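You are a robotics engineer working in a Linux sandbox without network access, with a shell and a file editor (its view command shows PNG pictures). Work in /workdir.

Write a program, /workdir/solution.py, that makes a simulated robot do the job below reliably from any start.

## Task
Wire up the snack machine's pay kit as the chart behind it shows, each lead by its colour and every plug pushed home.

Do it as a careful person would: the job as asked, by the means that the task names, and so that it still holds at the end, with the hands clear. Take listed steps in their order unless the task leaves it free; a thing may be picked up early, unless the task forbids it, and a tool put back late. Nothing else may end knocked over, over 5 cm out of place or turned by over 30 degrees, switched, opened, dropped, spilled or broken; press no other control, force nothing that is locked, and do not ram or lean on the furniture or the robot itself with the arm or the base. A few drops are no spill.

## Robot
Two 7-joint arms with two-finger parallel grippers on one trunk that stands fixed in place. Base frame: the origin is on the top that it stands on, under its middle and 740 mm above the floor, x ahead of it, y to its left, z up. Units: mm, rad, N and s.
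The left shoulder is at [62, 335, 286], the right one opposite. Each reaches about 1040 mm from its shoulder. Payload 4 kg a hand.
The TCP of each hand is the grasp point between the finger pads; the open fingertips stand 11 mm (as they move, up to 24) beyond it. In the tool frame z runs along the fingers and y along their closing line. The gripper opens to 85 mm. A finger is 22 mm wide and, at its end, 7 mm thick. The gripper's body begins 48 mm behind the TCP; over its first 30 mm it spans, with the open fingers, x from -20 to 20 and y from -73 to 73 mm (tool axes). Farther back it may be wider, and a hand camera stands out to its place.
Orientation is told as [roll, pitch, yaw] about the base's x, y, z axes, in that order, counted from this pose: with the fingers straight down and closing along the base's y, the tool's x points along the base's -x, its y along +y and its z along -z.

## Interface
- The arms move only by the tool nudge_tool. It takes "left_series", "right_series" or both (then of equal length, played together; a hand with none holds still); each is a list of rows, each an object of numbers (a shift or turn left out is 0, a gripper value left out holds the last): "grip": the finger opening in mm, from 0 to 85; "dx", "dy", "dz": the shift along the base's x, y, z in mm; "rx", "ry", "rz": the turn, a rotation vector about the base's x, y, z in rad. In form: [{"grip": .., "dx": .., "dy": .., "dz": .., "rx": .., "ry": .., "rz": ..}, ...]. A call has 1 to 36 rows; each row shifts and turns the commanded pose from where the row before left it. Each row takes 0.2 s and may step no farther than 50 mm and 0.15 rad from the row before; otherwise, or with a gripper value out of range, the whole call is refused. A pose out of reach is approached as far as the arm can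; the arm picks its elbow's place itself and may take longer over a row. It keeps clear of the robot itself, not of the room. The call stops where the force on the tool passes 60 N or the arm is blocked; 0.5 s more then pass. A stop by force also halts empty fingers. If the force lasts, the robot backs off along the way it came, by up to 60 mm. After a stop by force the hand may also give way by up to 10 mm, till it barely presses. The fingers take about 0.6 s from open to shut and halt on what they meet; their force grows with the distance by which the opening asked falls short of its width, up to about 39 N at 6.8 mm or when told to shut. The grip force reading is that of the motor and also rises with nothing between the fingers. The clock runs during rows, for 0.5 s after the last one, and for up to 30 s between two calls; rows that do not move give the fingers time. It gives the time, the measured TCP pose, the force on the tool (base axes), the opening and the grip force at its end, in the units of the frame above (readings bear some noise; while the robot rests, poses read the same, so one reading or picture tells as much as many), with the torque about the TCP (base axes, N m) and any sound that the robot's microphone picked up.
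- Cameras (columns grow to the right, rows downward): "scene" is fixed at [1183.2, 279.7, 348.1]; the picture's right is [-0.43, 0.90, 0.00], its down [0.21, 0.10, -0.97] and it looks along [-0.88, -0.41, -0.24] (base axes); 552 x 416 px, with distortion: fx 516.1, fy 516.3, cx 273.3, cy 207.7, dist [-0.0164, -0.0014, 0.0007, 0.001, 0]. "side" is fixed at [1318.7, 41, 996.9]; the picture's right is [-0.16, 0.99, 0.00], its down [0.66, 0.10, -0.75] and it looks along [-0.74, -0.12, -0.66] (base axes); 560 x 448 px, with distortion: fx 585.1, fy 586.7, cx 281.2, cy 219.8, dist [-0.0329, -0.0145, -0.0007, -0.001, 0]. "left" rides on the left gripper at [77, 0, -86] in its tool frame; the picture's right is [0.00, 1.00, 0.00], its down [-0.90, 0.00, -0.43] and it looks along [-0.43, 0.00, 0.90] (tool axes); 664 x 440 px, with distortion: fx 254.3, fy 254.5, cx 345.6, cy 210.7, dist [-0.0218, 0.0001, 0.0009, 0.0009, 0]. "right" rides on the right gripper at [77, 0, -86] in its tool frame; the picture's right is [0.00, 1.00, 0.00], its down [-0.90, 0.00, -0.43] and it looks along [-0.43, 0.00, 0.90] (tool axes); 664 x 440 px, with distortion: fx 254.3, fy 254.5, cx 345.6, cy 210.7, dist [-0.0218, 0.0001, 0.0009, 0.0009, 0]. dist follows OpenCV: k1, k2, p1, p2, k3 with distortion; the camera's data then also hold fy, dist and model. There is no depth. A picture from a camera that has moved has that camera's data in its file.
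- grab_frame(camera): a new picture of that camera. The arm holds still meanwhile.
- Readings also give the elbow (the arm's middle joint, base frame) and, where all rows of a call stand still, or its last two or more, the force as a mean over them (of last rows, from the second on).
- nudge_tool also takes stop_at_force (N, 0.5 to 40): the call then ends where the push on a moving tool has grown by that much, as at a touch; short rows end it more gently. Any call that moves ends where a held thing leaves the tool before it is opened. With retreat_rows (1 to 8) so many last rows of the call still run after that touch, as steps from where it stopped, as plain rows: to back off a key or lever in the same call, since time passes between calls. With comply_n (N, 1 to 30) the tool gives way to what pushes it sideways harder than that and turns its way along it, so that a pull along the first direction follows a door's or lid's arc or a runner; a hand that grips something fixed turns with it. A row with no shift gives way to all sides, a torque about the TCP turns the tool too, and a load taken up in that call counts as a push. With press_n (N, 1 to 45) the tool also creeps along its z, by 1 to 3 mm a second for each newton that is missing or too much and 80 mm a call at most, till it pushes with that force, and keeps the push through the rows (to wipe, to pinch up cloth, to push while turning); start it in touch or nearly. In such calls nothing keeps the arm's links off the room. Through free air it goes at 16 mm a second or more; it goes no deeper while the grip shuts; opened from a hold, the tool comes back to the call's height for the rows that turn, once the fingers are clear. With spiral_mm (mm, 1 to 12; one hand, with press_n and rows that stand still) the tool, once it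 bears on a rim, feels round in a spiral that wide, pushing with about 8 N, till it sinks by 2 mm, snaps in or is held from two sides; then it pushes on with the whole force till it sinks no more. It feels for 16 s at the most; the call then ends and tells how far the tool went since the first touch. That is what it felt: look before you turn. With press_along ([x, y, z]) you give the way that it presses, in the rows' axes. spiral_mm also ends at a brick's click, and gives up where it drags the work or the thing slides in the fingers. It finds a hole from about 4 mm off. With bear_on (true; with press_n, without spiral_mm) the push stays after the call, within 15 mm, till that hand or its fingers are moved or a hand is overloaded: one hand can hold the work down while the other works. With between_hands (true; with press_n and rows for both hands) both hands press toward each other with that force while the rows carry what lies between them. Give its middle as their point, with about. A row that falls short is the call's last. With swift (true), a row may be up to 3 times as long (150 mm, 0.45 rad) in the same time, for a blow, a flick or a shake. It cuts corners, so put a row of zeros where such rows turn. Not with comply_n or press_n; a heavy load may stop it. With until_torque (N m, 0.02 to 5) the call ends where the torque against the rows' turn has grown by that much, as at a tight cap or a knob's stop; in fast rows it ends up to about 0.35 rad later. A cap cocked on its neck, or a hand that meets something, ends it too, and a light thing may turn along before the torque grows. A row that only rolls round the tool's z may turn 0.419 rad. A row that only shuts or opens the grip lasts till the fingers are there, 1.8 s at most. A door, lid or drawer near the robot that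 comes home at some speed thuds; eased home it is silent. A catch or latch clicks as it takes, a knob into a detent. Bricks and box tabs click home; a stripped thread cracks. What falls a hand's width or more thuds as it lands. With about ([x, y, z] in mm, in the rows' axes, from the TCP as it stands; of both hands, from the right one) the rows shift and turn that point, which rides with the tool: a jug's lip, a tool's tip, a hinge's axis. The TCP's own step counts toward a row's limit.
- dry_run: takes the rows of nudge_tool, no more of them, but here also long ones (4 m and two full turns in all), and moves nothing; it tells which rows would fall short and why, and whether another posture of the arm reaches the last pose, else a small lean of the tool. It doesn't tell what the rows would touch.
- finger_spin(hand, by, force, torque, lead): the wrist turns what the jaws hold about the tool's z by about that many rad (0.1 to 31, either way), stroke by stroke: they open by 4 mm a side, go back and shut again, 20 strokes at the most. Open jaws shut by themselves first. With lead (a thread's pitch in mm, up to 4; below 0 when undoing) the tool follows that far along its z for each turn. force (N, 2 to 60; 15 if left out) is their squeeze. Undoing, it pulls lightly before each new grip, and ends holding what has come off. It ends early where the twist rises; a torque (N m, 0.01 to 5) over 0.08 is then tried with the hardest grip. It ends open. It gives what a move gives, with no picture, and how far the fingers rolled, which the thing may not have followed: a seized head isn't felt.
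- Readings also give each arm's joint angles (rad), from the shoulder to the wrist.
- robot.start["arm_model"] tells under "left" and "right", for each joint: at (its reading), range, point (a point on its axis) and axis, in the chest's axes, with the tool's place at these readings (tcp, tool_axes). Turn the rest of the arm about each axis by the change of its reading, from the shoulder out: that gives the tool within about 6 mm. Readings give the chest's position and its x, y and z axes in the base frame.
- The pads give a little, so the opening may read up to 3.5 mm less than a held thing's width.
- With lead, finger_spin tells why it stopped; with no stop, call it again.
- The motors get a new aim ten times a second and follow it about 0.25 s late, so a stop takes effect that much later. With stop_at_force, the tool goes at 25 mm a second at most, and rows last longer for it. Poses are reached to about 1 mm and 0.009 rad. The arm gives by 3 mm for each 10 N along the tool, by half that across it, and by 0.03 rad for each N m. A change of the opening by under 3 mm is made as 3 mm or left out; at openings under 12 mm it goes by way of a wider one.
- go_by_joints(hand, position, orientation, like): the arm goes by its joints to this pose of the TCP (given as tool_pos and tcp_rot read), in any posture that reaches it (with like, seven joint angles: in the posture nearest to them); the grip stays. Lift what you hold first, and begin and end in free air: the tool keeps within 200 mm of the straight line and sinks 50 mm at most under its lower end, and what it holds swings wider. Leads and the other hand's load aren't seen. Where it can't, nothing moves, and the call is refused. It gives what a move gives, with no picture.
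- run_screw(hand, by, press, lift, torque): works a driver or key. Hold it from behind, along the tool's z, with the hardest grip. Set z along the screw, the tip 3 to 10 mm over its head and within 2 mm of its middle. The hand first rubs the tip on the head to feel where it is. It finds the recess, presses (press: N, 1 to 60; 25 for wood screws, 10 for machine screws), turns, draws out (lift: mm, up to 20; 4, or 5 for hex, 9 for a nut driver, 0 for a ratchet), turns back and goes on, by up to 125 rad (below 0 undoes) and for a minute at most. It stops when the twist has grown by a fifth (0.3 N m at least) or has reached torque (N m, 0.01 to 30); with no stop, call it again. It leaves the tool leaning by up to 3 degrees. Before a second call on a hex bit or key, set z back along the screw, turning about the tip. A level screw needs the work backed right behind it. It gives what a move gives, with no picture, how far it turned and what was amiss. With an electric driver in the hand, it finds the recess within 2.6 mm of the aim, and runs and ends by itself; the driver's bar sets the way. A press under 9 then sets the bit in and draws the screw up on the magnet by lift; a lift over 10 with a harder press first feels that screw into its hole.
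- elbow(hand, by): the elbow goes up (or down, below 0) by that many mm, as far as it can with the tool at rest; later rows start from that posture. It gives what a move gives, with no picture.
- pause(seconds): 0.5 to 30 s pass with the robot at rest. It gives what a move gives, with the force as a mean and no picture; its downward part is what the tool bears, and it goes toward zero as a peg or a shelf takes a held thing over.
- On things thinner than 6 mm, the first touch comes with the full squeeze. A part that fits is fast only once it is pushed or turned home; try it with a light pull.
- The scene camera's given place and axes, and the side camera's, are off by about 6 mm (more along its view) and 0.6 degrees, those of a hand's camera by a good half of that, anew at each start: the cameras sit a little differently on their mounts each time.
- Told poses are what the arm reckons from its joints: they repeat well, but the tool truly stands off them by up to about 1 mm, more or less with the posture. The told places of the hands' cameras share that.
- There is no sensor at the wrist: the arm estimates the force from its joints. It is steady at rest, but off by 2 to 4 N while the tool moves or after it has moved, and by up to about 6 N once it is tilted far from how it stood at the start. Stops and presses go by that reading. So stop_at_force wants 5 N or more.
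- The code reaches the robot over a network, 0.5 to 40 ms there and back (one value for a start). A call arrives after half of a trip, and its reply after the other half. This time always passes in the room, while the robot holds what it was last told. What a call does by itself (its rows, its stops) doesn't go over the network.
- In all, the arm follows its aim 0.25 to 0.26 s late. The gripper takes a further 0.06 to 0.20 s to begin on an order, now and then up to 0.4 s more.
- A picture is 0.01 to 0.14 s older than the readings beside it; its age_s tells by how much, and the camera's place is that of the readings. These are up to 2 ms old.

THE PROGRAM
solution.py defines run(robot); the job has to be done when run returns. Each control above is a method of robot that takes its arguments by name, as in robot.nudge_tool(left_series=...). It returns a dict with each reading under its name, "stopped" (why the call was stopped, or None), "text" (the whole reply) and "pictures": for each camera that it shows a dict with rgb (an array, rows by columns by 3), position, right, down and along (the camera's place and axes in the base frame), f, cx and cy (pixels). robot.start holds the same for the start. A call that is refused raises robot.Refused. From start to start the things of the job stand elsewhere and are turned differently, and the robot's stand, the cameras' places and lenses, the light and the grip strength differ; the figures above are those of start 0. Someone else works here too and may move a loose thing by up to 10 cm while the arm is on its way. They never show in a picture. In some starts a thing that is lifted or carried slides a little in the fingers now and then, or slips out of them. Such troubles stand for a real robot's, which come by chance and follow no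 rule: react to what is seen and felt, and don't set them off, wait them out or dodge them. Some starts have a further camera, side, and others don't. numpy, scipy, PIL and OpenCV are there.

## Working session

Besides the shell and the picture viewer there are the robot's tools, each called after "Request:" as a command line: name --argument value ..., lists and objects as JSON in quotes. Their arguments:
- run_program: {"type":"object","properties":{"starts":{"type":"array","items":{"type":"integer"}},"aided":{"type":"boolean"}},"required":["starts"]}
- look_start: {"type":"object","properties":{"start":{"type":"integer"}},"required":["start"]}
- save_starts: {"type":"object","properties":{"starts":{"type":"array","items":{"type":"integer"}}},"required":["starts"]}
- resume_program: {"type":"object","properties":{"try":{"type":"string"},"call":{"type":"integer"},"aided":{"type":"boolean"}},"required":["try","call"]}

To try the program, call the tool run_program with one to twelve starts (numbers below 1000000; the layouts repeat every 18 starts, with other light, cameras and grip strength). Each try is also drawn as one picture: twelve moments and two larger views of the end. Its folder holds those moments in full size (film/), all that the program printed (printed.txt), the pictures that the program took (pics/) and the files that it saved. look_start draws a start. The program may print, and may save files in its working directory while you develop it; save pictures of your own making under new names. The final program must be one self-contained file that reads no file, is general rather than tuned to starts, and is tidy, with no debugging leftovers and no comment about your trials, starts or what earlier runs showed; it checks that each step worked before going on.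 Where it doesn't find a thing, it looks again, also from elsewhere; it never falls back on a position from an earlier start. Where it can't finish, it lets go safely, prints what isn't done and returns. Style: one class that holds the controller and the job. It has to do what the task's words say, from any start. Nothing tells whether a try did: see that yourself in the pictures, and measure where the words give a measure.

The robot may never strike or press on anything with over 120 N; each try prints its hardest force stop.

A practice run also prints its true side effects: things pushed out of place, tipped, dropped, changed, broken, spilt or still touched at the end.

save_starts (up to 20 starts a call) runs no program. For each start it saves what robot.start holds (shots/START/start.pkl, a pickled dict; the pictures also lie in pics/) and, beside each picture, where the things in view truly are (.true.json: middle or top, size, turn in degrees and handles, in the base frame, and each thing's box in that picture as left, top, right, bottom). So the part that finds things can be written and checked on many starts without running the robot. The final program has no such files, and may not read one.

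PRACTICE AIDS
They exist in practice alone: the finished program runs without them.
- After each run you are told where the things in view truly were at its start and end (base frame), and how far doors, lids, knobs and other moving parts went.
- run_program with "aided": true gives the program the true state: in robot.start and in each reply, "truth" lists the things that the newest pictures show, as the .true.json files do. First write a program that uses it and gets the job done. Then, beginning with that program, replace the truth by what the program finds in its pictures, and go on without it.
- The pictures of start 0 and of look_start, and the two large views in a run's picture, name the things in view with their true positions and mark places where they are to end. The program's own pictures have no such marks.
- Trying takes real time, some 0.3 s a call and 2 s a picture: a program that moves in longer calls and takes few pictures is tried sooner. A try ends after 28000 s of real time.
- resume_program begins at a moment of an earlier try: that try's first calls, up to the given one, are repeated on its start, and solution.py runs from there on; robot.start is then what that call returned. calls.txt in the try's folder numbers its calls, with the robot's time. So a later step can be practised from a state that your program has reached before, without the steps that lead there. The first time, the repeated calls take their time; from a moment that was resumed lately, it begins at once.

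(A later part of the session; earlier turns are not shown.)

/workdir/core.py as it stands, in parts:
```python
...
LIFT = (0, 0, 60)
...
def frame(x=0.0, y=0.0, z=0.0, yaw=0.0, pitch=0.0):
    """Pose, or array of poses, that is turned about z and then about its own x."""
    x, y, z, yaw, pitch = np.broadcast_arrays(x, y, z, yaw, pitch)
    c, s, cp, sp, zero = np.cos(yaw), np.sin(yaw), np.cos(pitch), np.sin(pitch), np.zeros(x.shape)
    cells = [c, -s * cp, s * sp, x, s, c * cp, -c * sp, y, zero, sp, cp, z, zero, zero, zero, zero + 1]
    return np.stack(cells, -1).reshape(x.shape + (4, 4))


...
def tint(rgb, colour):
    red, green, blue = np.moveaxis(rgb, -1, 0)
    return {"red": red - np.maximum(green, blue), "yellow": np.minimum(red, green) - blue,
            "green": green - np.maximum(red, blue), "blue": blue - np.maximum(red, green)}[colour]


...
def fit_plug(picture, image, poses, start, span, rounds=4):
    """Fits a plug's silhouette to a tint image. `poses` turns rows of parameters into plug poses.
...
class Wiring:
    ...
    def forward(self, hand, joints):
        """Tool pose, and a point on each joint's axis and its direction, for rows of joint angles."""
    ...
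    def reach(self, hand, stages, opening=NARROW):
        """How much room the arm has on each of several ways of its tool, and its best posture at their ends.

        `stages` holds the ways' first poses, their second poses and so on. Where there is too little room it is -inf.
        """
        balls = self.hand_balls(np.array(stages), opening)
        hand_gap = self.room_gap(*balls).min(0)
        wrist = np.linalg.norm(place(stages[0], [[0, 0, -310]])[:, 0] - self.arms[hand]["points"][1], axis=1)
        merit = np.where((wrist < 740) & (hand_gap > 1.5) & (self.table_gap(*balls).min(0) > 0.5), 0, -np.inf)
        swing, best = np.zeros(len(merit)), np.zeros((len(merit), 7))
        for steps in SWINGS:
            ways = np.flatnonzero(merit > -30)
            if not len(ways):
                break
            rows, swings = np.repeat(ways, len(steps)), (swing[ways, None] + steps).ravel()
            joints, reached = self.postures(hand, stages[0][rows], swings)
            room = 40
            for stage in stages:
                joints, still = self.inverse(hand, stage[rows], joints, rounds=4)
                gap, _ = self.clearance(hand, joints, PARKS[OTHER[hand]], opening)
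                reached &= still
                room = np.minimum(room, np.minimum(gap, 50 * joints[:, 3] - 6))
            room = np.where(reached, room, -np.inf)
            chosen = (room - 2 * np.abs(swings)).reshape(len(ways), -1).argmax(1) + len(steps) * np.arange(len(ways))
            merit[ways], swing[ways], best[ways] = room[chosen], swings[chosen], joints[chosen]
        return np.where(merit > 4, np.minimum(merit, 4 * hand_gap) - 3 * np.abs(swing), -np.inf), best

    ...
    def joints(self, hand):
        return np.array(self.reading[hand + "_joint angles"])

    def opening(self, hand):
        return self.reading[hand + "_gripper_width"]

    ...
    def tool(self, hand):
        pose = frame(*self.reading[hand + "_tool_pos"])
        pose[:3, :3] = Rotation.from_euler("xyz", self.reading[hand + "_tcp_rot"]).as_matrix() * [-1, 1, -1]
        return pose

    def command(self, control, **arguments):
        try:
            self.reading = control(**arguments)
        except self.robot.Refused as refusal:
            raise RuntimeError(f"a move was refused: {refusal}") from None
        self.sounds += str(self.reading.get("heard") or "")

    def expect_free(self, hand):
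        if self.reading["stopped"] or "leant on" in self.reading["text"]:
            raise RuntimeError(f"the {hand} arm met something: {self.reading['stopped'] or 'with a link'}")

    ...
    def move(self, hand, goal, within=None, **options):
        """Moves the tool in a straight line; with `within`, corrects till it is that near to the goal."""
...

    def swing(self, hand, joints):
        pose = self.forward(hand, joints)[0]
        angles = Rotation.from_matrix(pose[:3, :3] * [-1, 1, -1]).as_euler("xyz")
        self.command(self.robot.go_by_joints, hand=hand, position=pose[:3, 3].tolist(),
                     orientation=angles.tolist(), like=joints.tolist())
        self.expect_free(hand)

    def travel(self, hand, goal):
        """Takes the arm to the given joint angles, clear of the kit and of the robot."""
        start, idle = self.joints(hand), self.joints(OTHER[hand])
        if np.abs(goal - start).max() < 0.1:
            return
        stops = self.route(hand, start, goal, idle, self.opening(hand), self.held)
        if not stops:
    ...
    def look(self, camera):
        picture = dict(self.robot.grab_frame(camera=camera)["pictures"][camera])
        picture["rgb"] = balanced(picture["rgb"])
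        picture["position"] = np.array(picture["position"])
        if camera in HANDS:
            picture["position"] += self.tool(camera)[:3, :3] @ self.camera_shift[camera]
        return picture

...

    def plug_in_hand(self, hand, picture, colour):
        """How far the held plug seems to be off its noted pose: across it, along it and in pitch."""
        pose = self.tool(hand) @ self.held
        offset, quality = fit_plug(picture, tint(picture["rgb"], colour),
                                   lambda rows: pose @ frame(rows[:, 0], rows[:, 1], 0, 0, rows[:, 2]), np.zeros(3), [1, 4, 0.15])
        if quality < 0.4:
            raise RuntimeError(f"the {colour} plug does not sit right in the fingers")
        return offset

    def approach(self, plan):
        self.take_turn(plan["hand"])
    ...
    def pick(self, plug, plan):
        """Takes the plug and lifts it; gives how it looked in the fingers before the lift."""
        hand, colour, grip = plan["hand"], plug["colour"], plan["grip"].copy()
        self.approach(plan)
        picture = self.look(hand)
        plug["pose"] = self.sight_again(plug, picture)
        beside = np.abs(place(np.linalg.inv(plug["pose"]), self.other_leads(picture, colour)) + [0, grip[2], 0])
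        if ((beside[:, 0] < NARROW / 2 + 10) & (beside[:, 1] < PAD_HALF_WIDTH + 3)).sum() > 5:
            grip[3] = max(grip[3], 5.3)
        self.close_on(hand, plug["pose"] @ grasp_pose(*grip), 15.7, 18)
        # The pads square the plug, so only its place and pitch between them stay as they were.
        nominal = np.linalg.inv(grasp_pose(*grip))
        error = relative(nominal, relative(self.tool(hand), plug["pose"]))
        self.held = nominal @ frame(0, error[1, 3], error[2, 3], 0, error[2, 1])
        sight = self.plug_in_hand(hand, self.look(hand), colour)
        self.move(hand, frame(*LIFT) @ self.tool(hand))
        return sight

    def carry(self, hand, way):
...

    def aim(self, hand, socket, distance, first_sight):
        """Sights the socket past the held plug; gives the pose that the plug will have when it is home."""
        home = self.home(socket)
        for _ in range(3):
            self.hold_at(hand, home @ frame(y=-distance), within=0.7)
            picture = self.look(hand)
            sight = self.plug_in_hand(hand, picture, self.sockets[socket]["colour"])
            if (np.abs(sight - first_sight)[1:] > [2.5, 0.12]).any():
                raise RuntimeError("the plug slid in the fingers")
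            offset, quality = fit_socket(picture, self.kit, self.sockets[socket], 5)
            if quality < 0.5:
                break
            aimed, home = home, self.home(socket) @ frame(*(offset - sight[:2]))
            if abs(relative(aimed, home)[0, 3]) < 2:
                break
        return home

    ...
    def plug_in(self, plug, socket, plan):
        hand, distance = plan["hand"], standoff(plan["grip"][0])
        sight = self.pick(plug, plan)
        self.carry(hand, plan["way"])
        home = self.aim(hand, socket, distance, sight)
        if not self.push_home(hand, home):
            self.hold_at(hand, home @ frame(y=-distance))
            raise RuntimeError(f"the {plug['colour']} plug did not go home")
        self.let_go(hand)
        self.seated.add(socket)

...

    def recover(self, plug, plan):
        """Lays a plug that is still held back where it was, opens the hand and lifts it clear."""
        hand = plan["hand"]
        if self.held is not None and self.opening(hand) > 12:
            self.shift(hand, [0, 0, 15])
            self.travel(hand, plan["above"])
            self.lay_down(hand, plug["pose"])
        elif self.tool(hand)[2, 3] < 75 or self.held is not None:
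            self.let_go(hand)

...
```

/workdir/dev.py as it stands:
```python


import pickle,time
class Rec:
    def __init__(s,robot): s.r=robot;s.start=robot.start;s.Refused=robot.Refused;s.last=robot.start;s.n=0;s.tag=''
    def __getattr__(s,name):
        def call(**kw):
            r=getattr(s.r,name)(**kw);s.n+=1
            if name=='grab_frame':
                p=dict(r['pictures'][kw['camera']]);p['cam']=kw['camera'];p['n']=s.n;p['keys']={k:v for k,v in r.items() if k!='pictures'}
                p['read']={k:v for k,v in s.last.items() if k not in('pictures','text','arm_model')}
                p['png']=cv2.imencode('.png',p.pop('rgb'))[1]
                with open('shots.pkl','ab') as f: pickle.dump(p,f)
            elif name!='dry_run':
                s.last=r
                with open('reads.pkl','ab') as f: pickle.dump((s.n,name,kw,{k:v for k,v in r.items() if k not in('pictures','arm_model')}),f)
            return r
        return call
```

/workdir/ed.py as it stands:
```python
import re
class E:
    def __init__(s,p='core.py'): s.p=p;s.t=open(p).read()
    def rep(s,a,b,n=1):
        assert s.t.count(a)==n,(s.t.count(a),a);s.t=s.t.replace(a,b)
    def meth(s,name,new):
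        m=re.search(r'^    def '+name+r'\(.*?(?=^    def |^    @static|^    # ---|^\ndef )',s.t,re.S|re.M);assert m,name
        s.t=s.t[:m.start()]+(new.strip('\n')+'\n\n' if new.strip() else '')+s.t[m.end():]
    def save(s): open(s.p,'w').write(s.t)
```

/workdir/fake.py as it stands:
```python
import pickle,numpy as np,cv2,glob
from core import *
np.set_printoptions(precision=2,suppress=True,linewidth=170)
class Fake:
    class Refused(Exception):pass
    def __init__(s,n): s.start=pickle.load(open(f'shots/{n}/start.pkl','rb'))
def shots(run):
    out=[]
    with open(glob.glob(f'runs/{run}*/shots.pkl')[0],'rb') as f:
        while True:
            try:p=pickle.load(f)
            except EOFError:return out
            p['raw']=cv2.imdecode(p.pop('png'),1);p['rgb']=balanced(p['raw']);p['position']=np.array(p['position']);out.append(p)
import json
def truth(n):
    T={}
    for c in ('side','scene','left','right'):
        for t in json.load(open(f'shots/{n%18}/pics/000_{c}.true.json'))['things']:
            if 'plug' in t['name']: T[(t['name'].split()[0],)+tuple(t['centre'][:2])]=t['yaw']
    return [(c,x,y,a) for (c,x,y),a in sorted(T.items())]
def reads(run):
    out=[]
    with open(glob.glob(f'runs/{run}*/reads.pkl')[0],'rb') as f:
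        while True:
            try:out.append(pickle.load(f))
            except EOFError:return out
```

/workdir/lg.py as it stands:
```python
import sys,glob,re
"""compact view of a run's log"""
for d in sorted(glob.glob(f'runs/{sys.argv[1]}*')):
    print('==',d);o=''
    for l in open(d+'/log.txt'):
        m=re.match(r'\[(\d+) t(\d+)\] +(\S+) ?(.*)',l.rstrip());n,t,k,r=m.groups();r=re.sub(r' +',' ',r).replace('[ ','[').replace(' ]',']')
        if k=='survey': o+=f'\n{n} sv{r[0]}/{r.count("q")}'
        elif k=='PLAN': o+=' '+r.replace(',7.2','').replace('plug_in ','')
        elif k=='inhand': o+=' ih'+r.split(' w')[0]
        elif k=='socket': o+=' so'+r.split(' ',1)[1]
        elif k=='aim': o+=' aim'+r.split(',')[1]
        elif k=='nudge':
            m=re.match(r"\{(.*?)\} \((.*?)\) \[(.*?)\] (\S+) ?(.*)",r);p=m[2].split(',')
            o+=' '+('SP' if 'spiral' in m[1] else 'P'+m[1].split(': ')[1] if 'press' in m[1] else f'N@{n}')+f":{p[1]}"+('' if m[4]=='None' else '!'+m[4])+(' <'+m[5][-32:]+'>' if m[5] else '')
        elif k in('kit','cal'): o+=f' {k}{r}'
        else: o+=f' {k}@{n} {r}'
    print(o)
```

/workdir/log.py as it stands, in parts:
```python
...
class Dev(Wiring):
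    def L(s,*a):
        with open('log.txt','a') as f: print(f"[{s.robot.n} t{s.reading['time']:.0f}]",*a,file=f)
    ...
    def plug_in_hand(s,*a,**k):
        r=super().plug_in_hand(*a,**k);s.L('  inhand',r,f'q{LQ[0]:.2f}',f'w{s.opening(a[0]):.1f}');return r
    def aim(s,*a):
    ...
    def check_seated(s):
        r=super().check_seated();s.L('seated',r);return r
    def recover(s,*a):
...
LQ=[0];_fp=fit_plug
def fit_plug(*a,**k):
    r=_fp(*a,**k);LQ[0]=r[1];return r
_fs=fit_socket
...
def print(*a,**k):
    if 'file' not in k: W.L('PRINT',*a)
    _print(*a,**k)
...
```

View /workdir/runs/019_start7/film.png

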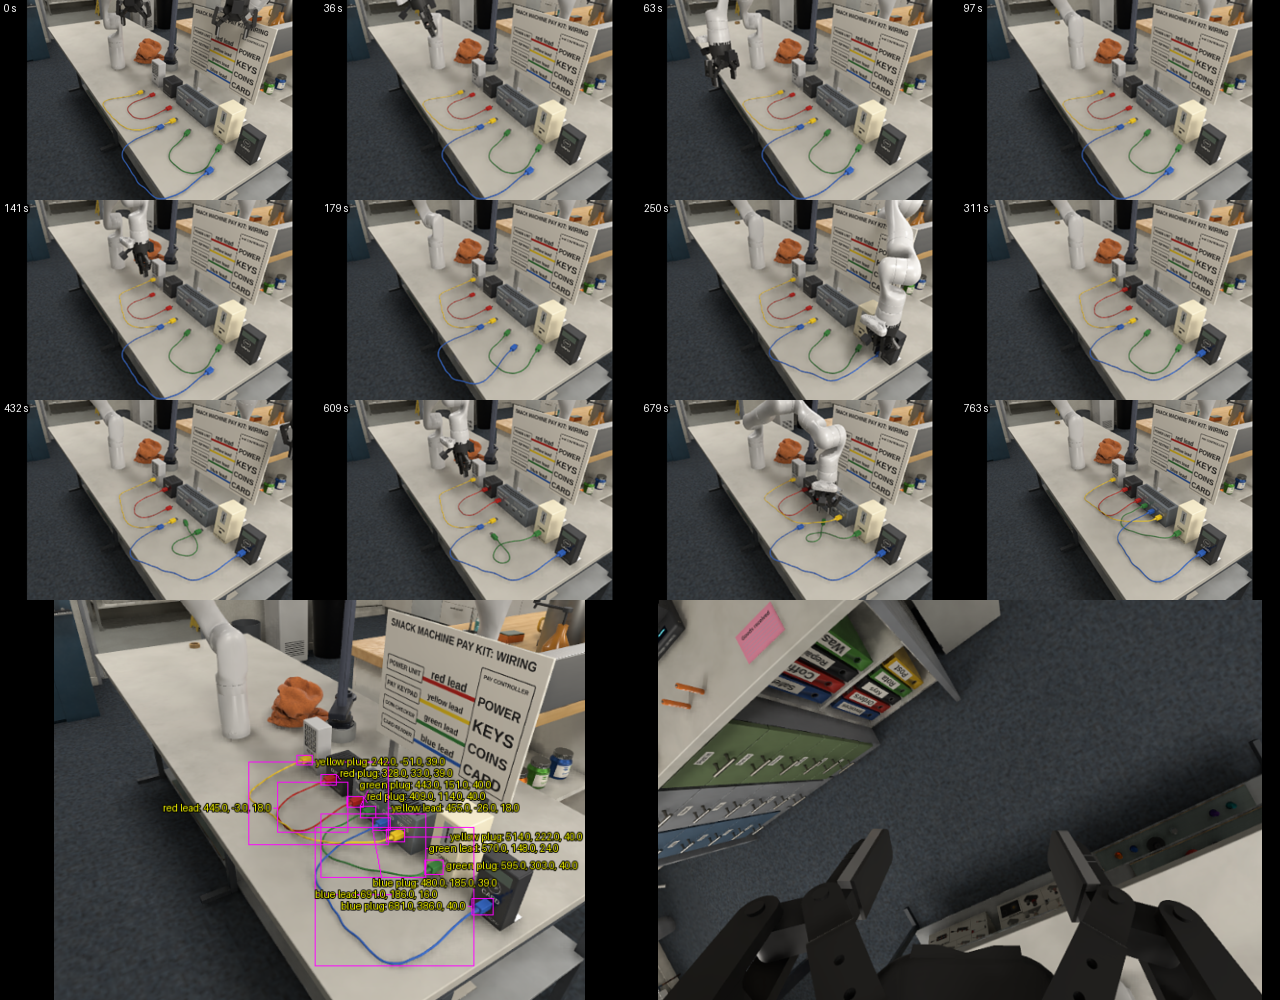

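```bash
cd /workdir
sed -n '308,320p' runs/019_start7/calls.txt | cut -c1-420; python3 -c "
from fake import *
for n,name,kw,r in reads('019_start7'):
    if 310<n<320: print(n,name,np.array(kw.get('like',[0])),np.array(r['right_joint angles']),r['right_tool_pos'],r['time'])
print(shots('019')[3]['keys'])
"
```

```text
308 526.7 s grab_frame
309 528.8 s nudge_tool
310 530.7 s nudge_tool
311 531.7 s nudge_tool
312 532.6 s nudge_tool
313 533.7 s nudge_tool
314 533.7 s grab_frame
315 535.2 s nudge_tool
316 536.1 s nudge_tool
317 537.3 s go_by_joints
318 538.8 s nudge_tool
319 540.1 s nudge_tool
320 541.5 s nudge_tool
311 nudge_tool [0] [ 0.94  0.97  0.27  1.59 -2.09  0.25  2.02] [556.7, 191.6, 28.6] 531.7
312 nudge_tool [0] [ 0.93  0.97  0.24  1.59 -2.06  0.25  2.  ] [557.8, 191.5, 27.4] 532.6
313 nudge_tool [0] [ 0.92  0.97  0.24  1.59 -2.06  0.24  2.  ] [557.9, 191.5, 28.6] 533.7
315 nudge_tool [0] [ 0.62  0.88 -0.27  1.57 -1.74 -0.1   1.93] [557.3, 191.4, 88.1] 535.2
316 nudge_tool [0] [ 0.56  0.87 -0.38  1.56 -1.8  -0.17  2.03] [557.0, 190.7, 102.6] 536.1
317 go_by_joints [ 0.48  0.93 -0.47  1.53 -1.83 -0.17  2.22] [ 0.46  0.94 -0.51  1.54 -1.73 -0.19  2.13] [561.4, 195.3, 87.5] 537.3
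318 nudge_tool [0] [ 0.89  0.94  0.18  1.59 -2.02  0.18  2.  ] [557.4, 191.8, 44.4] 538.8
319 nudge_tool [0] [ 0.93  0.97  0.24  1.59 -2.08  0.24  2.03] [557.9, 191.4, 28.9] 540.1
{'stopped': None, 'text': 'taken', 'taken': ''}
```

```bash
cd /workdir && cat > e3.py <<'EOF'
from ed import E
e=E()
e.rep('''        sight = self.plug_in_hand(hand, self.look(hand), colour)
        self.move(hand, frame(*LIFT) @ self.tool(hand))
        return sight
''','''        self.move(hand, frame(*LIFT) @ self.tool(hand))
''')
e.rep('''        """Takes the plug and lifts it; gives how it looked in the fingers before the lift."""
''','')
e.meth('plug_in_hand','''
    def plug_in_hand(self, hand, picture, colour):
        """How far the held plug is off its noted pose, across and along it; it must not have slid far."""
        pose = self.tool(hand) @ self.held
        offset, quality = fit_plug(picture, tint(picture["rgb"], colour),
                                   lambda rows: pose @ frame(rows[:, 0], rows[:, 1], 0, 0, rows[:, 2]), np.zeros(3), [1, 3, 0.1])
        if quality < 0.55 or abs(offset[1]) > 3.5 or abs(offset[2]) > 0.17:
            raise RuntimeError(f"the {colour} plug does not sit right in the fingers")
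        return offset[:2]
''')
e.rep("def aim(self, hand, socket, distance, first_sight):","def aim(self, hand, socket, distance):")
e.rep('''            if (np.abs(sight - first_sight)[1:] > [2.5, 0.12]).any():
                raise RuntimeError("the plug slid in the fingers")
''','')
e.rep("offset - sight[:2]","offset - sight")
e.rep("sight = self.pick(plug, plan)","self.pick(plug, plan)")
e.rep("self.aim(hand, socket, distance, sight)","self.aim(hand, socket, distance)")
e.rep('''                room = np.minimum(room, np.minimum(gap, 50 * joints[:, 3] - 6))
''','''                # A straight elbow or wrist counts as a lack of room, too.
                room = np.minimum(room, np.min([gap, 50 * joints[:, 3] - 6, 50 * np.abs(joints[:, 5]) - 5], 0))
''')
e.meth('swing','''
    def swing(self, hand, joints):
        """One step in joint space; where the robot declines it, the tool is led along the same way."""
        pose = self.forward(hand, joints)[0]
        angles = Rotation.from_matrix(pose[:3, :3] * [-1, 1, -1]).as_euler("xyz")
        try:
            self.command(self.robot.go_by_joints, hand=hand, position=pose[:3, 3].tolist(),
                         orientation=angles.tolist(), like=joints.tolist())
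        except RuntimeError:
            for stop in self.forward(hand, np.linspace(self.joints(hand), joints, 5)[1:])[0]:
                self.move(hand, stop, stop_at_force=20)
        self.expect_free(hand)
''')
e.save()
e=E('log.py')
e.rep("r=super().plug_in_hand(*a,**k);s.L('  inhand',r,f'q{LQ[0]:.2f}',f'w{s.opening(a[0]):.1f}');return r","try: return super().plug_in_hand(*a,**k)\n        finally: s.L('  inhand',LQ[1],f'q{LQ[0]:.2f}',f'w{s.opening(a[0]):.1f}')")
e.rep("LQ[0]=r[1];","LQ[:]=r[1],r[0];")
e.rep("s.L('seated',r)","s.L('seated',*[f'{q:.2f}/{g:.1f}' for q,g in r.values()])")
e.rep("    def recover(","""    def command(s,c,**k):
        try: super().command(c,**k)
        except RuntimeError as e: s.L('REFUSED',e);raise
        if 'leant on' in s.reading['text']: s.L('LEANT',s.reading['text'][-200:].replace('\\n',' '))
        if 'like' in k and (s.reading['stopped'] or s.reading.get('heard')): s.L('GO',s.reading['stopped'],s.reading.get('heard'))
    def recover(""")
e.save()
EOF
python3 e3.py && cat core.py dev.py log.py > solution.py && python3 -c "import solution"
```

```text
(no output)
```

Request:
run_program --starts '[1,2,3,5,6,8,9,10]'

```text
start 1: the program ran to its end; ended at 1057 s after 580 calls; force stops 0; side effects: none; picture: runs/020_start1/film.png
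truly, at the start (base frame, mm): red lead middle [297.0, -283.0, 3.0]; red plug middle [183.0, -219.0, 8.0], turned 28.0 degrees; red plug middle [307.0, -153.0, 8.0], turned 28.0 degrees; yellow lead middle [339.0, -294.0, 3.0]; yellow plug middle [135.0, -267.0, 8.0], turned 40.0 degrees; yellow plug middle [350.0, -88.0, 8.0], turned 40.0 degrees; green lead middle [596.0, -33.0, 4.0]; green plug middle [572.0, 98.0, 8.0], turned 40.0 degrees; green plug middle [470.0, 3.0, 8.0], turned 42.0 degrees; blue lead middle [620.0, 1.0, 3.0]; blue plug middle [582.0, 210.0, 8.0], turned 53.0 degrees; blue plug middle [423.0, -25.0, 8.0], turned 51.0 degrees
truly, at the end (base frame, mm): red lead middle [321.0, -105.0, 22.0]; red plug middle [187.0, -109.0, 40.0], turned 47.0 degrees; red plug middle [268.0, -28.0, 41.0], turned 45.0 degrees; yellow lead middle [331.0, -152.0, 13.0]; yellow plug middle [100.0, -192.0, 40.0], turned 45.0 degrees; yellow plug middle [372.0, 80.0, 40.0], turned 44.0 degrees; green lead middle [435.0, 10.0, 21.0]; green plug middle [454.0, 161.0, 40.0], turned 44.0 degrees; green plug middle [290.0, -58.0, 9.0], turned 107.0 degrees; blue lead middle [497.0, 34.0, 14.0]; blue plug middle [540.0, 245.0, 40.0], turned 45.0 degrees; blue plug middle [338.0, 43.0, 40.0], turned 44.0 degrees
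Setback: the red plug did not go home.
Setback: the yellow plug does not sit right in the fingers.
Setback: the red plug did not go home.
Setback: no loose plug was found within reach.
Setback: no loose plug was found within reach.
Setback: no loose plug was found within reach.
Setback: no loose plug was found within reach.
Setback: no loose plug was found within reach.
Setback: no loose plug was found within reach.
Setback: no loose plug was found within reach.
Setback: no loose plug was found within reach.
Setback: no loose plug was found within reach.
Setback: no loose plug was found within reach.
Setback: no loose plug was found within reach.
Setback: no loose plug was found within reach.
Setback: no loose plug was found within reach.
Setback: no loose plug was found within reach.
Setback: no loose plug was found within reach.
Setback: no loose plug was found within reach.
Setback: no loose plug was found within reach.
Setback: no loose plug was found within reach.
Setback: no loose plug was found within reach.
Setback: no loose plug was found within reach.
Setback: no loose plug was found within reach.
Setback: no loose plug was found within reach.
Setback: no loose plug was found within reach.
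Setback: no loose plug was found within reach.
Setback: no loose plug was found within reach.
Setback: no loose plug was found within reach.
Setback: no loose plug was found within reach.
Setback: no loose plug was found within reach.
Setback: no loose plug was found within reach.
Setback: no loose plug was found within reach.
Not done: [{'x': -25, 'hole': (13, 9), 'colour': 'green', 'shade': np.float64(0.36)}]

start 2: the program ran to its end; ended at 552 s after 317 calls; force stops 0; side effects: none; picture: runs/020_start2/film.png
truly, at the start (base frame, mm): red lead middle [292.0, -195.0, 3.0]; red plug middle [171.0, -147.0, 8.0], turned 36.0 degrees; red plug middle [285.0, -65.0, 8.0], turned 36.0 degrees; yellow lead middle [315.0, -258.0, 3.0]; yellow plug middle [112.0, -220.0, 8.0], turned 37.0 degrees; yellow plug middle [336.0, -53.0, 8.0], turned 37.0 degrees; green lead middle [563.0, 22.0, 3.0]; green plug middle [536.0, 151.0, 8.0], turned 44.0 degrees; green plug middle [435.0, 54.0, 8.0], turned 44.0 degrees; blue lead middle [582.0, -54.0, 3.0]; blue plug middle [652.0, 139.0, 8.0], turned 23.0 degrees; blue plug middle [394.0, 29.0, 8.0], turned 23.0 degrees
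truly, at the end (base frame, mm): red lead middle [303.0, -146.0, 18.0]; red plug middle [186.0, -109.0, 39.0], turned 45.0 degrees; red plug middle [268.0, -27.0, 39.0], turned 45.0 degrees; yellow lead middle [330.0, -155.0, 13.0]; yellow plug middle [100.0, -192.0, 39.0], turned 45.0 degrees; yellow plug middle [373.0, 80.0, 39.0], turned 45.0 degrees; green lead middle [451.0, 12.0, 22.0]; green plug middle [454.0, 162.0, 39.0], turned 45.0 degrees; green plug middle [302.0, 9.0, 39.0], turned 45.0 degrees; blue lead middle [544.0, 39.0, 12.0]; blue plug middle [540.0, 245.0, 39.0], turned 45.0 degrees; blue plug middle [339.0, 43.0, 40.0], turned 45.0 degrees
All eight plugs are home.

start 3: the program ran to its end; ended at 623 s after 347 calls; force stops 0; side effects: none; picture: runs/020_start3/film.png
truly, at the start (base frame, mm): red lead middle [264.0, -213.0, 3.0]; red plug middle [139.0, -176.0, 8.0], turned 41.0 degrees; red plug middle [244.0, -84.0, 8.0], turned 41.0 degrees; yellow lead middle [476.0, -218.0, -5.0]; yellow plug middle [272.0, -197.0, 8.0], turned 41.0 degrees; yellow plug middle [482.0, -12.0, 8.0], turned 41.0 degrees; green lead middle [503.0, -27.0, 3.0]; green plug middle [449.0, 93.0, 8.0], turned 56.0 degrees; green plug middle [371.0, -23.0, 8.0], turned 56.0 degrees; blue lead middle [617.0, -65.0, -3.0]; blue plug middle [595.0, 140.0, 8.0], turned 48.0 degrees; blue plug middle [412.0, -72.0, 8.0], turned 55.0 degrees
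truly, at the end (base frame, mm): red lead middle [234.0, -100.0, 18.0]; red plug middle [186.0, -109.0, 40.0], turned -135.0 degrees; red plug middle [268.0, -27.0, 39.0], turned -134.0 degrees; yellow lead middle [334.0, -150.0, 13.0]; yellow plug middle [100.0, -192.0, 40.0], turned 45.0 degrees; yellow plug middle [373.0, 80.0, 40.0], turned 45.0 degrees; green lead middle [450.0, 13.0, 17.0]; green plug middle [454.0, 161.0, 39.0], turned 45.0 degrees; green plug middle [302.0, 10.0, 39.0], turned 45.0 degrees; blue lead middle [548.0, 43.0, 13.0]; blue plug middle [540.0, 245.0, 39.0], turned 45.0 degrees; blue plug middle [338.0, 44.0, 40.0], turned 45.0 degrees
All eight plugs are home.

start 5: the program ran to its end; ended at 743 s after 434 calls; force stops 0; side effects: none; picture: runs/020_start5/film.png
truly, at the start (base frame, mm): red lead middle [451.0, -57.0, 3.0]; red plug middle [325.0, -88.0, 8.0], turned 71.0 degrees; red plug middle [369.0, 44.0, 8.0], turned 71.0 degrees; yellow lead middle [595.0, -122.0, -8.0]; yellow plug middle [391.0, -167.0, 8.0], turned 58.0 degrees; yellow plug middle [546.0, 76.0, 8.0], turned 62.0 degrees; green lead middle [766.0, 103.0, 4.0]; green plug middle [701.0, 218.0, 8.0], turned 62.0 degrees; green plug middle [634.0, 95.0, 8.0], turned 61.0 degrees; blue lead middle [652.0, 123.0, 3.0]; blue plug middle [656.0, 328.0, 8.0], turned 42.0 degrees; blue plug middle [448.0, 140.0, 8.0], turned 42.0 degrees
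truly, at the end (base frame, mm): red lead middle [444.0, -4.0, 18.0]; red plug middle [328.0, 33.0, 39.0], turned 45.0 degrees; red plug middle [409.0, 114.0, 40.0], turned 45.0 degrees; yellow lead middle [473.0, -10.0, 13.0]; yellow plug middle [242.0, -51.0, 39.0], turned 45.0 degrees; yellow plug middle [514.0, 222.0, 39.0], turned 45.0 degrees; green lead middle [592.0, 154.0, 22.0]; green plug middle [595.0, 303.0, 39.0], turned 45.0 degrees; green plug middle [443.0, 151.0, 39.0], turned 45.0 degrees; blue lead middle [663.0, 166.0, 12.0]; blue plug middle [681.0, 386.0, 39.0], turned 45.0 degrees; blue plug middle [480.0, 185.0, 39.0], turned 45.0 degrees
Setback: the blue plug did not go home.
All eight plugs are home.

start 6: the program ran to its end; ended at 943 s after 527 calls; force stops 0; side effects: none; picture: runs/020_start6/film.png
truly, at the start (base frame, mm): red lead middle [568.0, -88.0, 3.0]; red plug middle [440.0, -114.0, 8.0], turned 69.0 degrees; red plug middle [490.0, 17.0, 8.0], turned 69.0 degrees; yellow lead middle [593.0, -134.0, -10.0]; yellow plug middle [392.0, -175.0, 8.0], turned 56.0 degrees; yellow plug middle [540.0, 63.0, 8.0], turned 58.0 degrees; green lead middle [754.0, 173.0, 3.0]; green plug middle [694.0, 291.0, 8.0], turned 59.0 degrees; green plug middle [622.0, 171.0, 8.0], turned 59.0 degrees; blue lead middle [776.0, 170.0, 3.0]; blue plug middle [696.0, 358.0, 8.0], turned 66.0 degrees; blue plug middle [582.0, 102.0, 8.0], turned 66.0 degrees
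truly, at the end (base frame, mm): red lead middle [445.0, -4.0, 16.0]; red plug middle [328.0, 33.0, 39.0], turned 45.0 degrees; red plug middle [409.0, 114.0, 39.0], turned 45.0 degrees; yellow lead middle [473.0, -11.0, 13.0]; yellow plug middle [242.0, -51.0, 40.0], turned 46.0 degrees; yellow plug middle [514.0, 221.0, 40.0], turned 44.0 degrees; green lead middle [593.0, 155.0, 18.0]; green plug middle [595.0, 303.0, 39.0], turned 45.0 degrees; green plug middle [443.0, 151.0, 39.0], turned 45.0 degrees; blue lead middle [627.0, 156.0, 15.0]; blue plug middle [681.0, 386.0, 41.0], turned 45.0 degrees; blue plug middle [480.0, 183.0, 41.0], turned 41.0 degrees
All eight plugs are home.

start 8: the program ran to its end; ended at 1021 s after 589 calls; force stops 0; side effects: none; picture: runs/020_start8/film.png
truly, at the start (base frame, mm): red lead middle [500.0, -73.0, 3.0]; red plug middle [380.0, -123.0, 8.0], turned 80.0 degrees; red plug middle [403.0, 15.0, 8.0], turned 80.0 degrees; yellow lead middle [543.0, -103.0, 3.0]; yellow plug middle [354.0, -190.0, 8.0], turned 71.0 degrees; yellow plug middle [444.0, 75.0, 8.0], turned 73.0 degrees; green lead middle [701.0, 98.0, 3.0]; green plug middle [637.0, 214.0, 8.0], turned 61.0 degrees; green plug middle [570.0, 91.0, 8.0], turned 62.0 degrees; blue lead middle [676.0, 104.0, 4.0]; blue plug middle [715.0, 306.0, 8.0], turned 29.0 degrees; blue plug middle [478.0, 159.0, 8.0], turned 37.0 degrees
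truly, at the end (base frame, mm): red lead middle [450.0, 11.0, 20.0]; red plug middle [328.0, 33.0, 40.0], turned 46.0 degrees; red plug middle [409.0, 114.0, 39.0], turned 45.0 degrees; yellow lead middle [467.0, -6.0, 14.0]; yellow plug middle [242.0, -50.0, 40.0], turned 46.0 degrees; yellow plug middle [514.0, 221.0, 39.0], turned 45.0 degrees; green lead middle [596.0, 157.0, 20.0]; green plug middle [595.0, 303.0, 40.0], turned 45.0 degrees; green plug middle [443.0, 151.0, 40.0], turned 46.0 degrees; blue lead middle [624.0, 157.0, 14.0]; blue plug middle [681.0, 386.0, 40.0], turned 44.0 degrees; blue plug middle [480.0, 185.0, 40.0], turned 45.0 degrees
Setback: the right arm met something: stopped in row 3 (right hand): the force on the tool changed by as much as was asked; the commanded pose now lies on the row's line, as far along as the tool got.
Setback: the right arm met something: stopped in row 3 (right hand): the force on the tool changed by as much as was asked; the commanded pose now lies on the row's line, as far along as the tool got.
Setback: the fingers closed to 19.6 mm, not on what they were meant to.
Setback: the fingers closed to 22.4 mm, not on what they were meant to.
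All eight plugs are home.

start 9: the program ran to its end; ended at 807 s after 409 calls; force stops 0; side effects: none; picture: runs/020_start9/film.png
truly, at the start (base frame, mm): red lead middle [364.0, -152.0, 3.0]; red plug middle [240.0, -194.0, 8.0], turned 76.0 degrees; red plug middle [273.0, -58.0, 8.0], turned 76.0 degrees; yellow lead middle [332.0, -218.0, 3.0]; yellow plug middle [127.0, -237.0, 8.0], turned 53.0 degrees; yellow plug middle [297.0, -15.0, 8.0], turned 53.0 degrees; green lead middle [527.0, -10.0, 4.0]; green plug middle [447.0, 87.0, 8.0], turned 71.0 degrees; green plug middle [392.0, -41.0, 8.0], turned 76.0 degrees; blue lead middle [628.0, -65.0, -4.0]; blue plug middle [666.0, 139.0, 8.0], turned 32.0 degrees; blue plug middle [436.0, -15.0, 8.0], turned 28.0 degrees
truly, at the end (base frame, mm): red lead middle [303.0, -146.0, 18.0]; red plug middle [186.0, -109.0, 39.0], turned 45.0 degrees; red plug middle [268.0, -27.0, 39.0], turned 45.0 degrees; yellow lead middle [331.0, -152.0, 12.0]; yellow plug middle [100.0, -192.0, 40.0], turned 45.0 degrees; yellow plug middle [373.0, 80.0, 40.0], turned 45.0 degrees; green lead middle [450.0, 12.0, 20.0]; green plug middle [454.0, 161.0, 39.0], turned 44.0 degrees; green plug middle [302.0, 9.0, 40.0], turned 44.0 degrees; blue lead middle [493.0, 33.0, 23.0]; blue plug middle [540.0, 245.0, 40.0], turned 45.0 degrees; blue plug middle [343.0, 12.0, 8.0], turned -16.0 degrees
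Setback: the fingers closed to 0.0 mm, not on what they were meant to.
Setback: no loose plug was found within reach.
Setback: no loose plug was found within reach.
Setback: no loose plug was found within reach.
Setback: no loose plug was found within reach.
Setback: no loose plug was found within reach.
Setback: no loose plug was found within reach.
Setback: no loose plug was found within reach.
Setback: no loose plug was found within reach.
Setback: no loose plug was found within reach.
Setback: no loose plug was found within reach.
Setback: no loose plug was found within reach.
Setback: no loose plug was found within reach.
Setback: no loose plug was found within reach.
Setback: no loose plug was found within reach.
Setback: no loose plug was found within reach.
Setback: no loose plug was found within reach.
Setback: no loose plug was found within reach.
Setback: no loose plug was found within reach.
Setback: no loose plug was found within reach.
Setback: no loose plug was found within reach.
Setback: no loose plug was found within reach.
Setback: no loose plug was found within reach.
Setback: no loose plug was found within reach.
Setback: no loose plug was found within reach.
Setback: no loose plug was found within reach.
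Setback: no loose plug was found within reach.
Setback: no loose plug was found within reach.
Setback: no loose plug was found within reach.
Setback: no loose plug was found within reach.
Setback: no loose plug was found within reach.
Setback: no loose plug was found within reach.
Setback: no loose plug was found within reach.
Setback: no loose plug was found within reach.
Not done: [{'x': 25, 'hole': (13, 5), 'colour': 'blue', 'shade': np.float64(0.36)}]

start 10: the program crashed; ended at 108 s after 49 calls; force stops 0; side effects: none; picture: runs/020_start10/film.png
truly, at the start (base frame, mm): red lead middle [250.0, -191.0, 3.0]; red plug middle [130.0, -138.0, 8.0], turned 34.0 degrees; red plug middle [247.0, -60.0, 8.0], turned 34.0 degrees; yellow lead middle [392.0, -249.0, 3.0]; yellow plug middle [189.0, -284.0, 8.0], turned 57.0 degrees; yellow plug middle [341.0, -49.0, 8.0], turned 57.0 degrees; green lead middle [584.0, -93.0, 3.0]; green plug middle [518.0, 21.0, 8.0], turned 62.0 degrees; green plug middle [453.0, -103.0, 8.0], turned 62.0 degrees; blue lead middle [576.0, -32.0, 3.0]; blue plug middle [640.0, 163.0, 8.0], turned 22.0 degrees; blue plug middle [381.0, 57.0, 8.0], turned 22.0 degrees
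truly, at the end (base frame, mm): red lead middle [250.0, -191.0, 3.0]; red plug middle [130.0, -138.0, 8.0], turned 34.0 degrees; red plug middle [247.0, -60.0, 8.0], turned 34.0 degrees; yellow lead middle [392.0, -249.0, 3.0]; yellow plug middle [189.0, -284.0, 8.0], turned 57.0 degrees; yellow plug middle [341.0, -49.0, 8.0], turned 57.0 degrees; green lead middle [584.0, -93.0, 3.0]; green plug middle [518.0, 21.0, 8.0], turned 62.0 degrees; green plug middle [453.0, -103.0, 8.0], turned 62.0 degrees; blue lead middle [576.0, -32.0, 3.0]; blue plug middle [640.0, 163.0, 8.0], turned 22.0 degrees; blue plug middle [381.0, 57.0, 8.0], turned 22.0 degrees; orange team shirt middle [-245.0, -310.0, 50.0], its own corners (two of the hem, then the upper outer ends) [[-288.0, -238.0, 2.0], [-276.0, -272.0, 1.0], [-380.0, -306.0, 11.0], [-323.0, -295.0, 1.0]], the middle of its top edge [-223.0, -312.0, 100.0], 12% lying open
Traceback (most recent call last):
  File "solution.py", line 1159, in run
    W=Dev(Rec(robot));W.run()
                      ~~~~~^^
  File "solution.py", line 1076, in run
    self.prepare()
    ~~~~~~~~~~~~^^
  File "solution.py", line 1055, in prepare
    self.find_sockets()
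    ~~~~~~~~~~~~~~~~~^^
  File "solution.py", line 638, in find_sockets
    raise RuntimeError("the sockets were not found")
RuntimeError: the sockets were not found
```

```bash
cd /workdir; sed -i "s/elif k=='inhand': o+=' ih'+r.split(' w')\[0\]/elif k=='inhand': o+=' ih'+r.split(' w')[0] if V else ''/; s/elif k=='socket': o+=' so'+r.split(' ',1)\[1\]/elif k=='socket': o+=' so'+r.split(' ',1)[1] if V else ''/; s/^for d in sorted(glob.glob(f'runs\/{sys.argv\[1\]}\*')):/V=len(sys.argv)>2\nfor d in sorted(glob.glob(f'runs\/{sys.argv[1]}')):/" lg.py && python3 lg.py 020_start1 v | head -24 | cut -c1-520;  python3 lg.py 020_start9 | head -16 | cut -c1-400; python3 lg.py 020_start10
```

```text
== runs/020_start1
 kit[313.59 49.09 44.54] kit[311.41 35. 45.78] calleft [-3.27 2.81 9.79] calright [-0.82 -1.35 -6.27] kit[309.28 36.65 44.77]
50 sv2/8 yellow (-337.8,-91.9,-4) -> -310 relocate right [50 0 4 3] m25 spot(-210.0,-48.0,-0) 3.1s travel@54 right off 0.017 gap 18
70 sv2/8 blue (315.0,-65.7,8) -> 310 left [13. 0. 8. 4.5] m26 0.1s ih[0.67 0.02 0.05] q0.76 so[1.18 0.25] q0.91 aim-13.9 P10:-19.2 P16:-16.8 P22:-12.5!snap
104 sv2/7 green (230.1,-140.5,-5) -> 190 right [20. 0. 4. 3.] m31 0.2s ih[0.02 1.15 0.02] q0.82 so[-0.25 0.41] q0.99 aim-14.8 P10:-18.6 P16:-13.1!snap
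131 sv1/6 blue (35.7,-119.5,2) -> 25 right [13. 0. 8. 4.5] m37 0.2s ih[0.05 0.99 0.14] q0.75 so[0.03 0.25] q0.96 aim-14.8 P10:-18.7 P16:-17.5 P22:-13.4!snap
156 sv1/5 yellow (-210.2,-44.4,-23) -> -310 left [3. 0. 8. 6.] m-5 0.2s travel@170 left off 0.009 gap 14 ih[0.72 0.05 0.03] q0.79 so[1. -2.03] q0.97 aim-16.2 P10:-21.3 P16:-20.2 P22:-15.5!snap
189 sv1/4 red (-269.0,-90.4,-16) -> -190 relocate left [-10 0 4 3] m56 spot(-210.0,-48.0,-0) 3.4s
216 sv1/4 red (-212.0,-47.3,-23) -> -190 left [3. 0. 8. 6.] m7 0.2s ih[0.31 0.04 0.09] q0.79 so[0.78 -1.85] q0.89 aim-16.0 P10:-22.0 SP:-18.6 P16:-18.2 P22:-17.8 P24:-16.8 P24:-15.5 P28:-14.9 P28:-14.3 P34:-12.7 PRINT@249 Setback: the red plug did not go home. RECOVER@249  N@254:-50.3 <): the force on the tool changed>
263 sv1/4 red (-212.6,-52.9,-26) -> -190 left [3. 0. 8. 6.] m5 0.2s ih[0.18 0.4 0.1] q0.82 so[0.82 -1.75] q0.87 aim-16.2 P10:-21.5 P16:-19.7 P22:-15.2!snap
295 sv1/3 red (-133.3,-130.5,-10) -> -75 right [13. 0. 8. 4.5] m36 0.2s ih[-0.26 0.58 0.09] q0.77 so[-0.25 0.11] q0.96 aim-14.6 P10:-19.4 P16:-18.6 P22:-14.4!snap
322 sv1/2 yellow (-58.6,-116.1,-6) -> 75 right [13. 0. 8. 4.5] m36 0.2s GO@331 None pop ih[0.07 3.43 0.22] q0.72 PRINT@334 Setback: the yellow plug does not sit right in the fingers. RECOVER@334  seated@363 0.84/1.3 0.10/2.3 0.92/1.8 0.19/0.2 0.11/5.7 0.96/0.4 0.88/2.1 0.81/-2.8
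365 sv1/3 red (-92.4,-39.2,37) -> -75 right [13. 0. 8. 4.5] m35 0.3s ih[-0.28 -0.73 0.08] q0.78 so[-0.15 -0.15] q0.96 aim-13.5 P10:-18.6 P16:-13.6!snap
393 sv1/2 yellow (-59.0,-113.1,1) -> 75 right [13. 0. 8. 4.5] m36 0.2s GO@403 None pop ih[-0.06 -0.31 0.04] q0.71 so[-0.23 -0.11] q0.94 aim-13.9 P10:-18.7 P16:-17.3 P22:-13.1!snap
419 sv1/2 green (90.2,-136.0,-3) -> -25 right [13. 0. 8. 4.5] m36 0.2s ih[0.06 0.19 0.07] q0.77 so[0.03 0.23] q0.92 aim-14.1 P10:-19.2 P16:-18.0 P22:-13.7!snap seated@466 0.80/1.2 0.08/1.2 0.93/1.5 0.93/2.0 0.95/-0.2 0.96/0.1 0.87/-0.2 0.78/-2.9
468 sv1/1 red (-19.8,-50.4,11) -> -75 right [13. 0. 8. 4.5] m36 0.3s N@475:-52.7!pop ih[0.02 -1.61 -0.12] q0.78 so[-0.11 -0.25] q0.95 aim-12.7 P10:-22.5 SP:-18.7 <): it sank and bears again, or i> P16:-18.3 P22:-18.0 P24:-17.4 P24:-16.8 P28:-15.4 P28:-14.4 P34:-3.4 PRINT@493 Setback: the red plug did not go home. RECOVER@493  N@497:-52.3 <): the force on the tool changed>
502 sv1/2 red (-16.5,-65.3,20) -> -75 right [13. 0. 8. 4.5] m36 0.2s ih[-0.53 1.09 -0.09] q0.76 so[0.03 -0.55] q0.92 aim-15.7 P10:-27.2 SP:-21.7 <): it sank and bears again, or i> P16:-17.5 P22:-17.4 P24:-12.4!snap seated@546 0.87/1.7 0.94/-0.3 0.93/1.7 0.93/1.9 0.10/-0.6 0.96/0.4 0.89/2.1 0.79/-2.8
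548 sv1/1 PRINT@548 Setback: no loose plug was found within reach.
549 sv1/1 PRINT@549 Setback: no loose plug was found within reach.
550 sv1/1 PRINT@550 Setback: no loose plug was found within reach.
551 sv1/1 PRINT@551 Setback: no loose plug was found within reach.
552 sv1/1 PRINT@552 Setback: no loose plug was found within reach.
553 sv1/1 PRINT@553 Setback: no loose plug was found within reach.
554 sv1/1 PRINT@554 Setback: no loose plug was found within reach.
== runs/020_start9
 kit[317.02 41.11 45.21] kit[311.41 25. 44.82] calleft [2.44 -2.17 -0.52] calright [-3.08 1.01 -2.5] kit[310.69 36.24 44.91]
58 sv2/8 yellow (-322.9,-63.8,8) -> -310 relocate right [50 0 4 3] m31 spot(-240.0,-48.0,-0) 2.9s travel@62 right off 0.005 gap 25
79 sv2/8 yellow (-239.7,-47.5,-10) -> -310 left [3. 0. 8. 6.] m-5 0.2s travel@94 left off 0.004 gap 13 aim-15.5 P10:-20.7 P16:-18.9 P22:-14.2!snap
117 sv2/7 blue (324.0,-177.6,-13) -> 310 left [3. 0. 8. 6.] m-0 0.1s travel@123 left off 0.073 gap 17 aim-14.0 P10:-19.7 SP:-16.8 P16:-16.3 P22:-12.3!snap
151 sv1/6 red (-213.0,-111.8,31) -> -190 right [7. 0. 4. 5.4] m22 0.2s aim-13.2 P10:-17.9 P16:-16.5 P22:-12.8!snap
177 sv1/5 green (131.7,-63.1,27) -> 190 right [20. 0. 4. 3.] m34 0.2s aim-14.0 P10:-17.7 P16:-16.3 P22:-12.1!snap
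202 sv1/4 red (-93.2,-39.8,31) -> -75 right [13. 0. 8. 4.5] m36 0.2s aim-14.2 P10:-18.6 P16:-13.1!snap
226 sv1/3 green (2.7,-113.4,32) -> -25 right [13. 0. 8. 4.5] m36 0.2s aim-13.8 P10:-17.7 P16:-16.4 P22:-12.3!snap
251 sv1/2 blue (52.8,-124.1,-16) -> 25 right [13. 0. 8. 4.5] m37 0.2s aim-13.9 P10:-18.6 P16:-17.2 P22:-13.2!snap
274 sv1/1 yellow (-46.0,-28.0,9) -> 75 pull right None m-32 at(-25.8,-150.1,24.5,-106)[17.27 -67.84 0.] 8.9s
290 sv1/1 yellow (-0.9,-94.2,0) -> 75 right [20. 0. 4. 3.] m33 0.2s PRINT@296 Setback: the fingers closed to 0.0 mm, not on what they were meant to. RECOVER@296 
301 sv1/1 yellow (-0.8,-83.1,-12) -> 75 pull right None m1 at(-18.4,-224.6,26.5,-135)[57.59 -39.8 0.] 5.1s
317 sv2/1 yellow (33.3,-127.9,8) -> 75 right [13. 0. 8. 4.5] m37 0.2s aim-14.1 P10:-19.5 P16:-17.7 P22:-13.4!snap GO@342 None pop seated@364 0.96/-0.2 0.97/-0.5 0.98/-1.0 0.97/-0.7 0.99/-0.9 0.97/-0.0 0.27/10.1 0.88/0.1
366 sv1/1 PRINT@366 Setback: no loose plug was found within reach. seated@372 0.96/-0.4 0.97/-1.1 0.97/-1.1 0.96/-0.9 0.99/-1.2 0.86/-0.3 0.12/5.7 0.83/-0.5
375 sv1/1 PRINT@375 Setback: no loose plug was found within reach.
== runs/020_start10
 kit[303.89 48.39 44.87] kit[309.91 53.39 44.36] calleft [-3.19 -0.34 5.43] calright [3.83 -0.19 0.52]
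```

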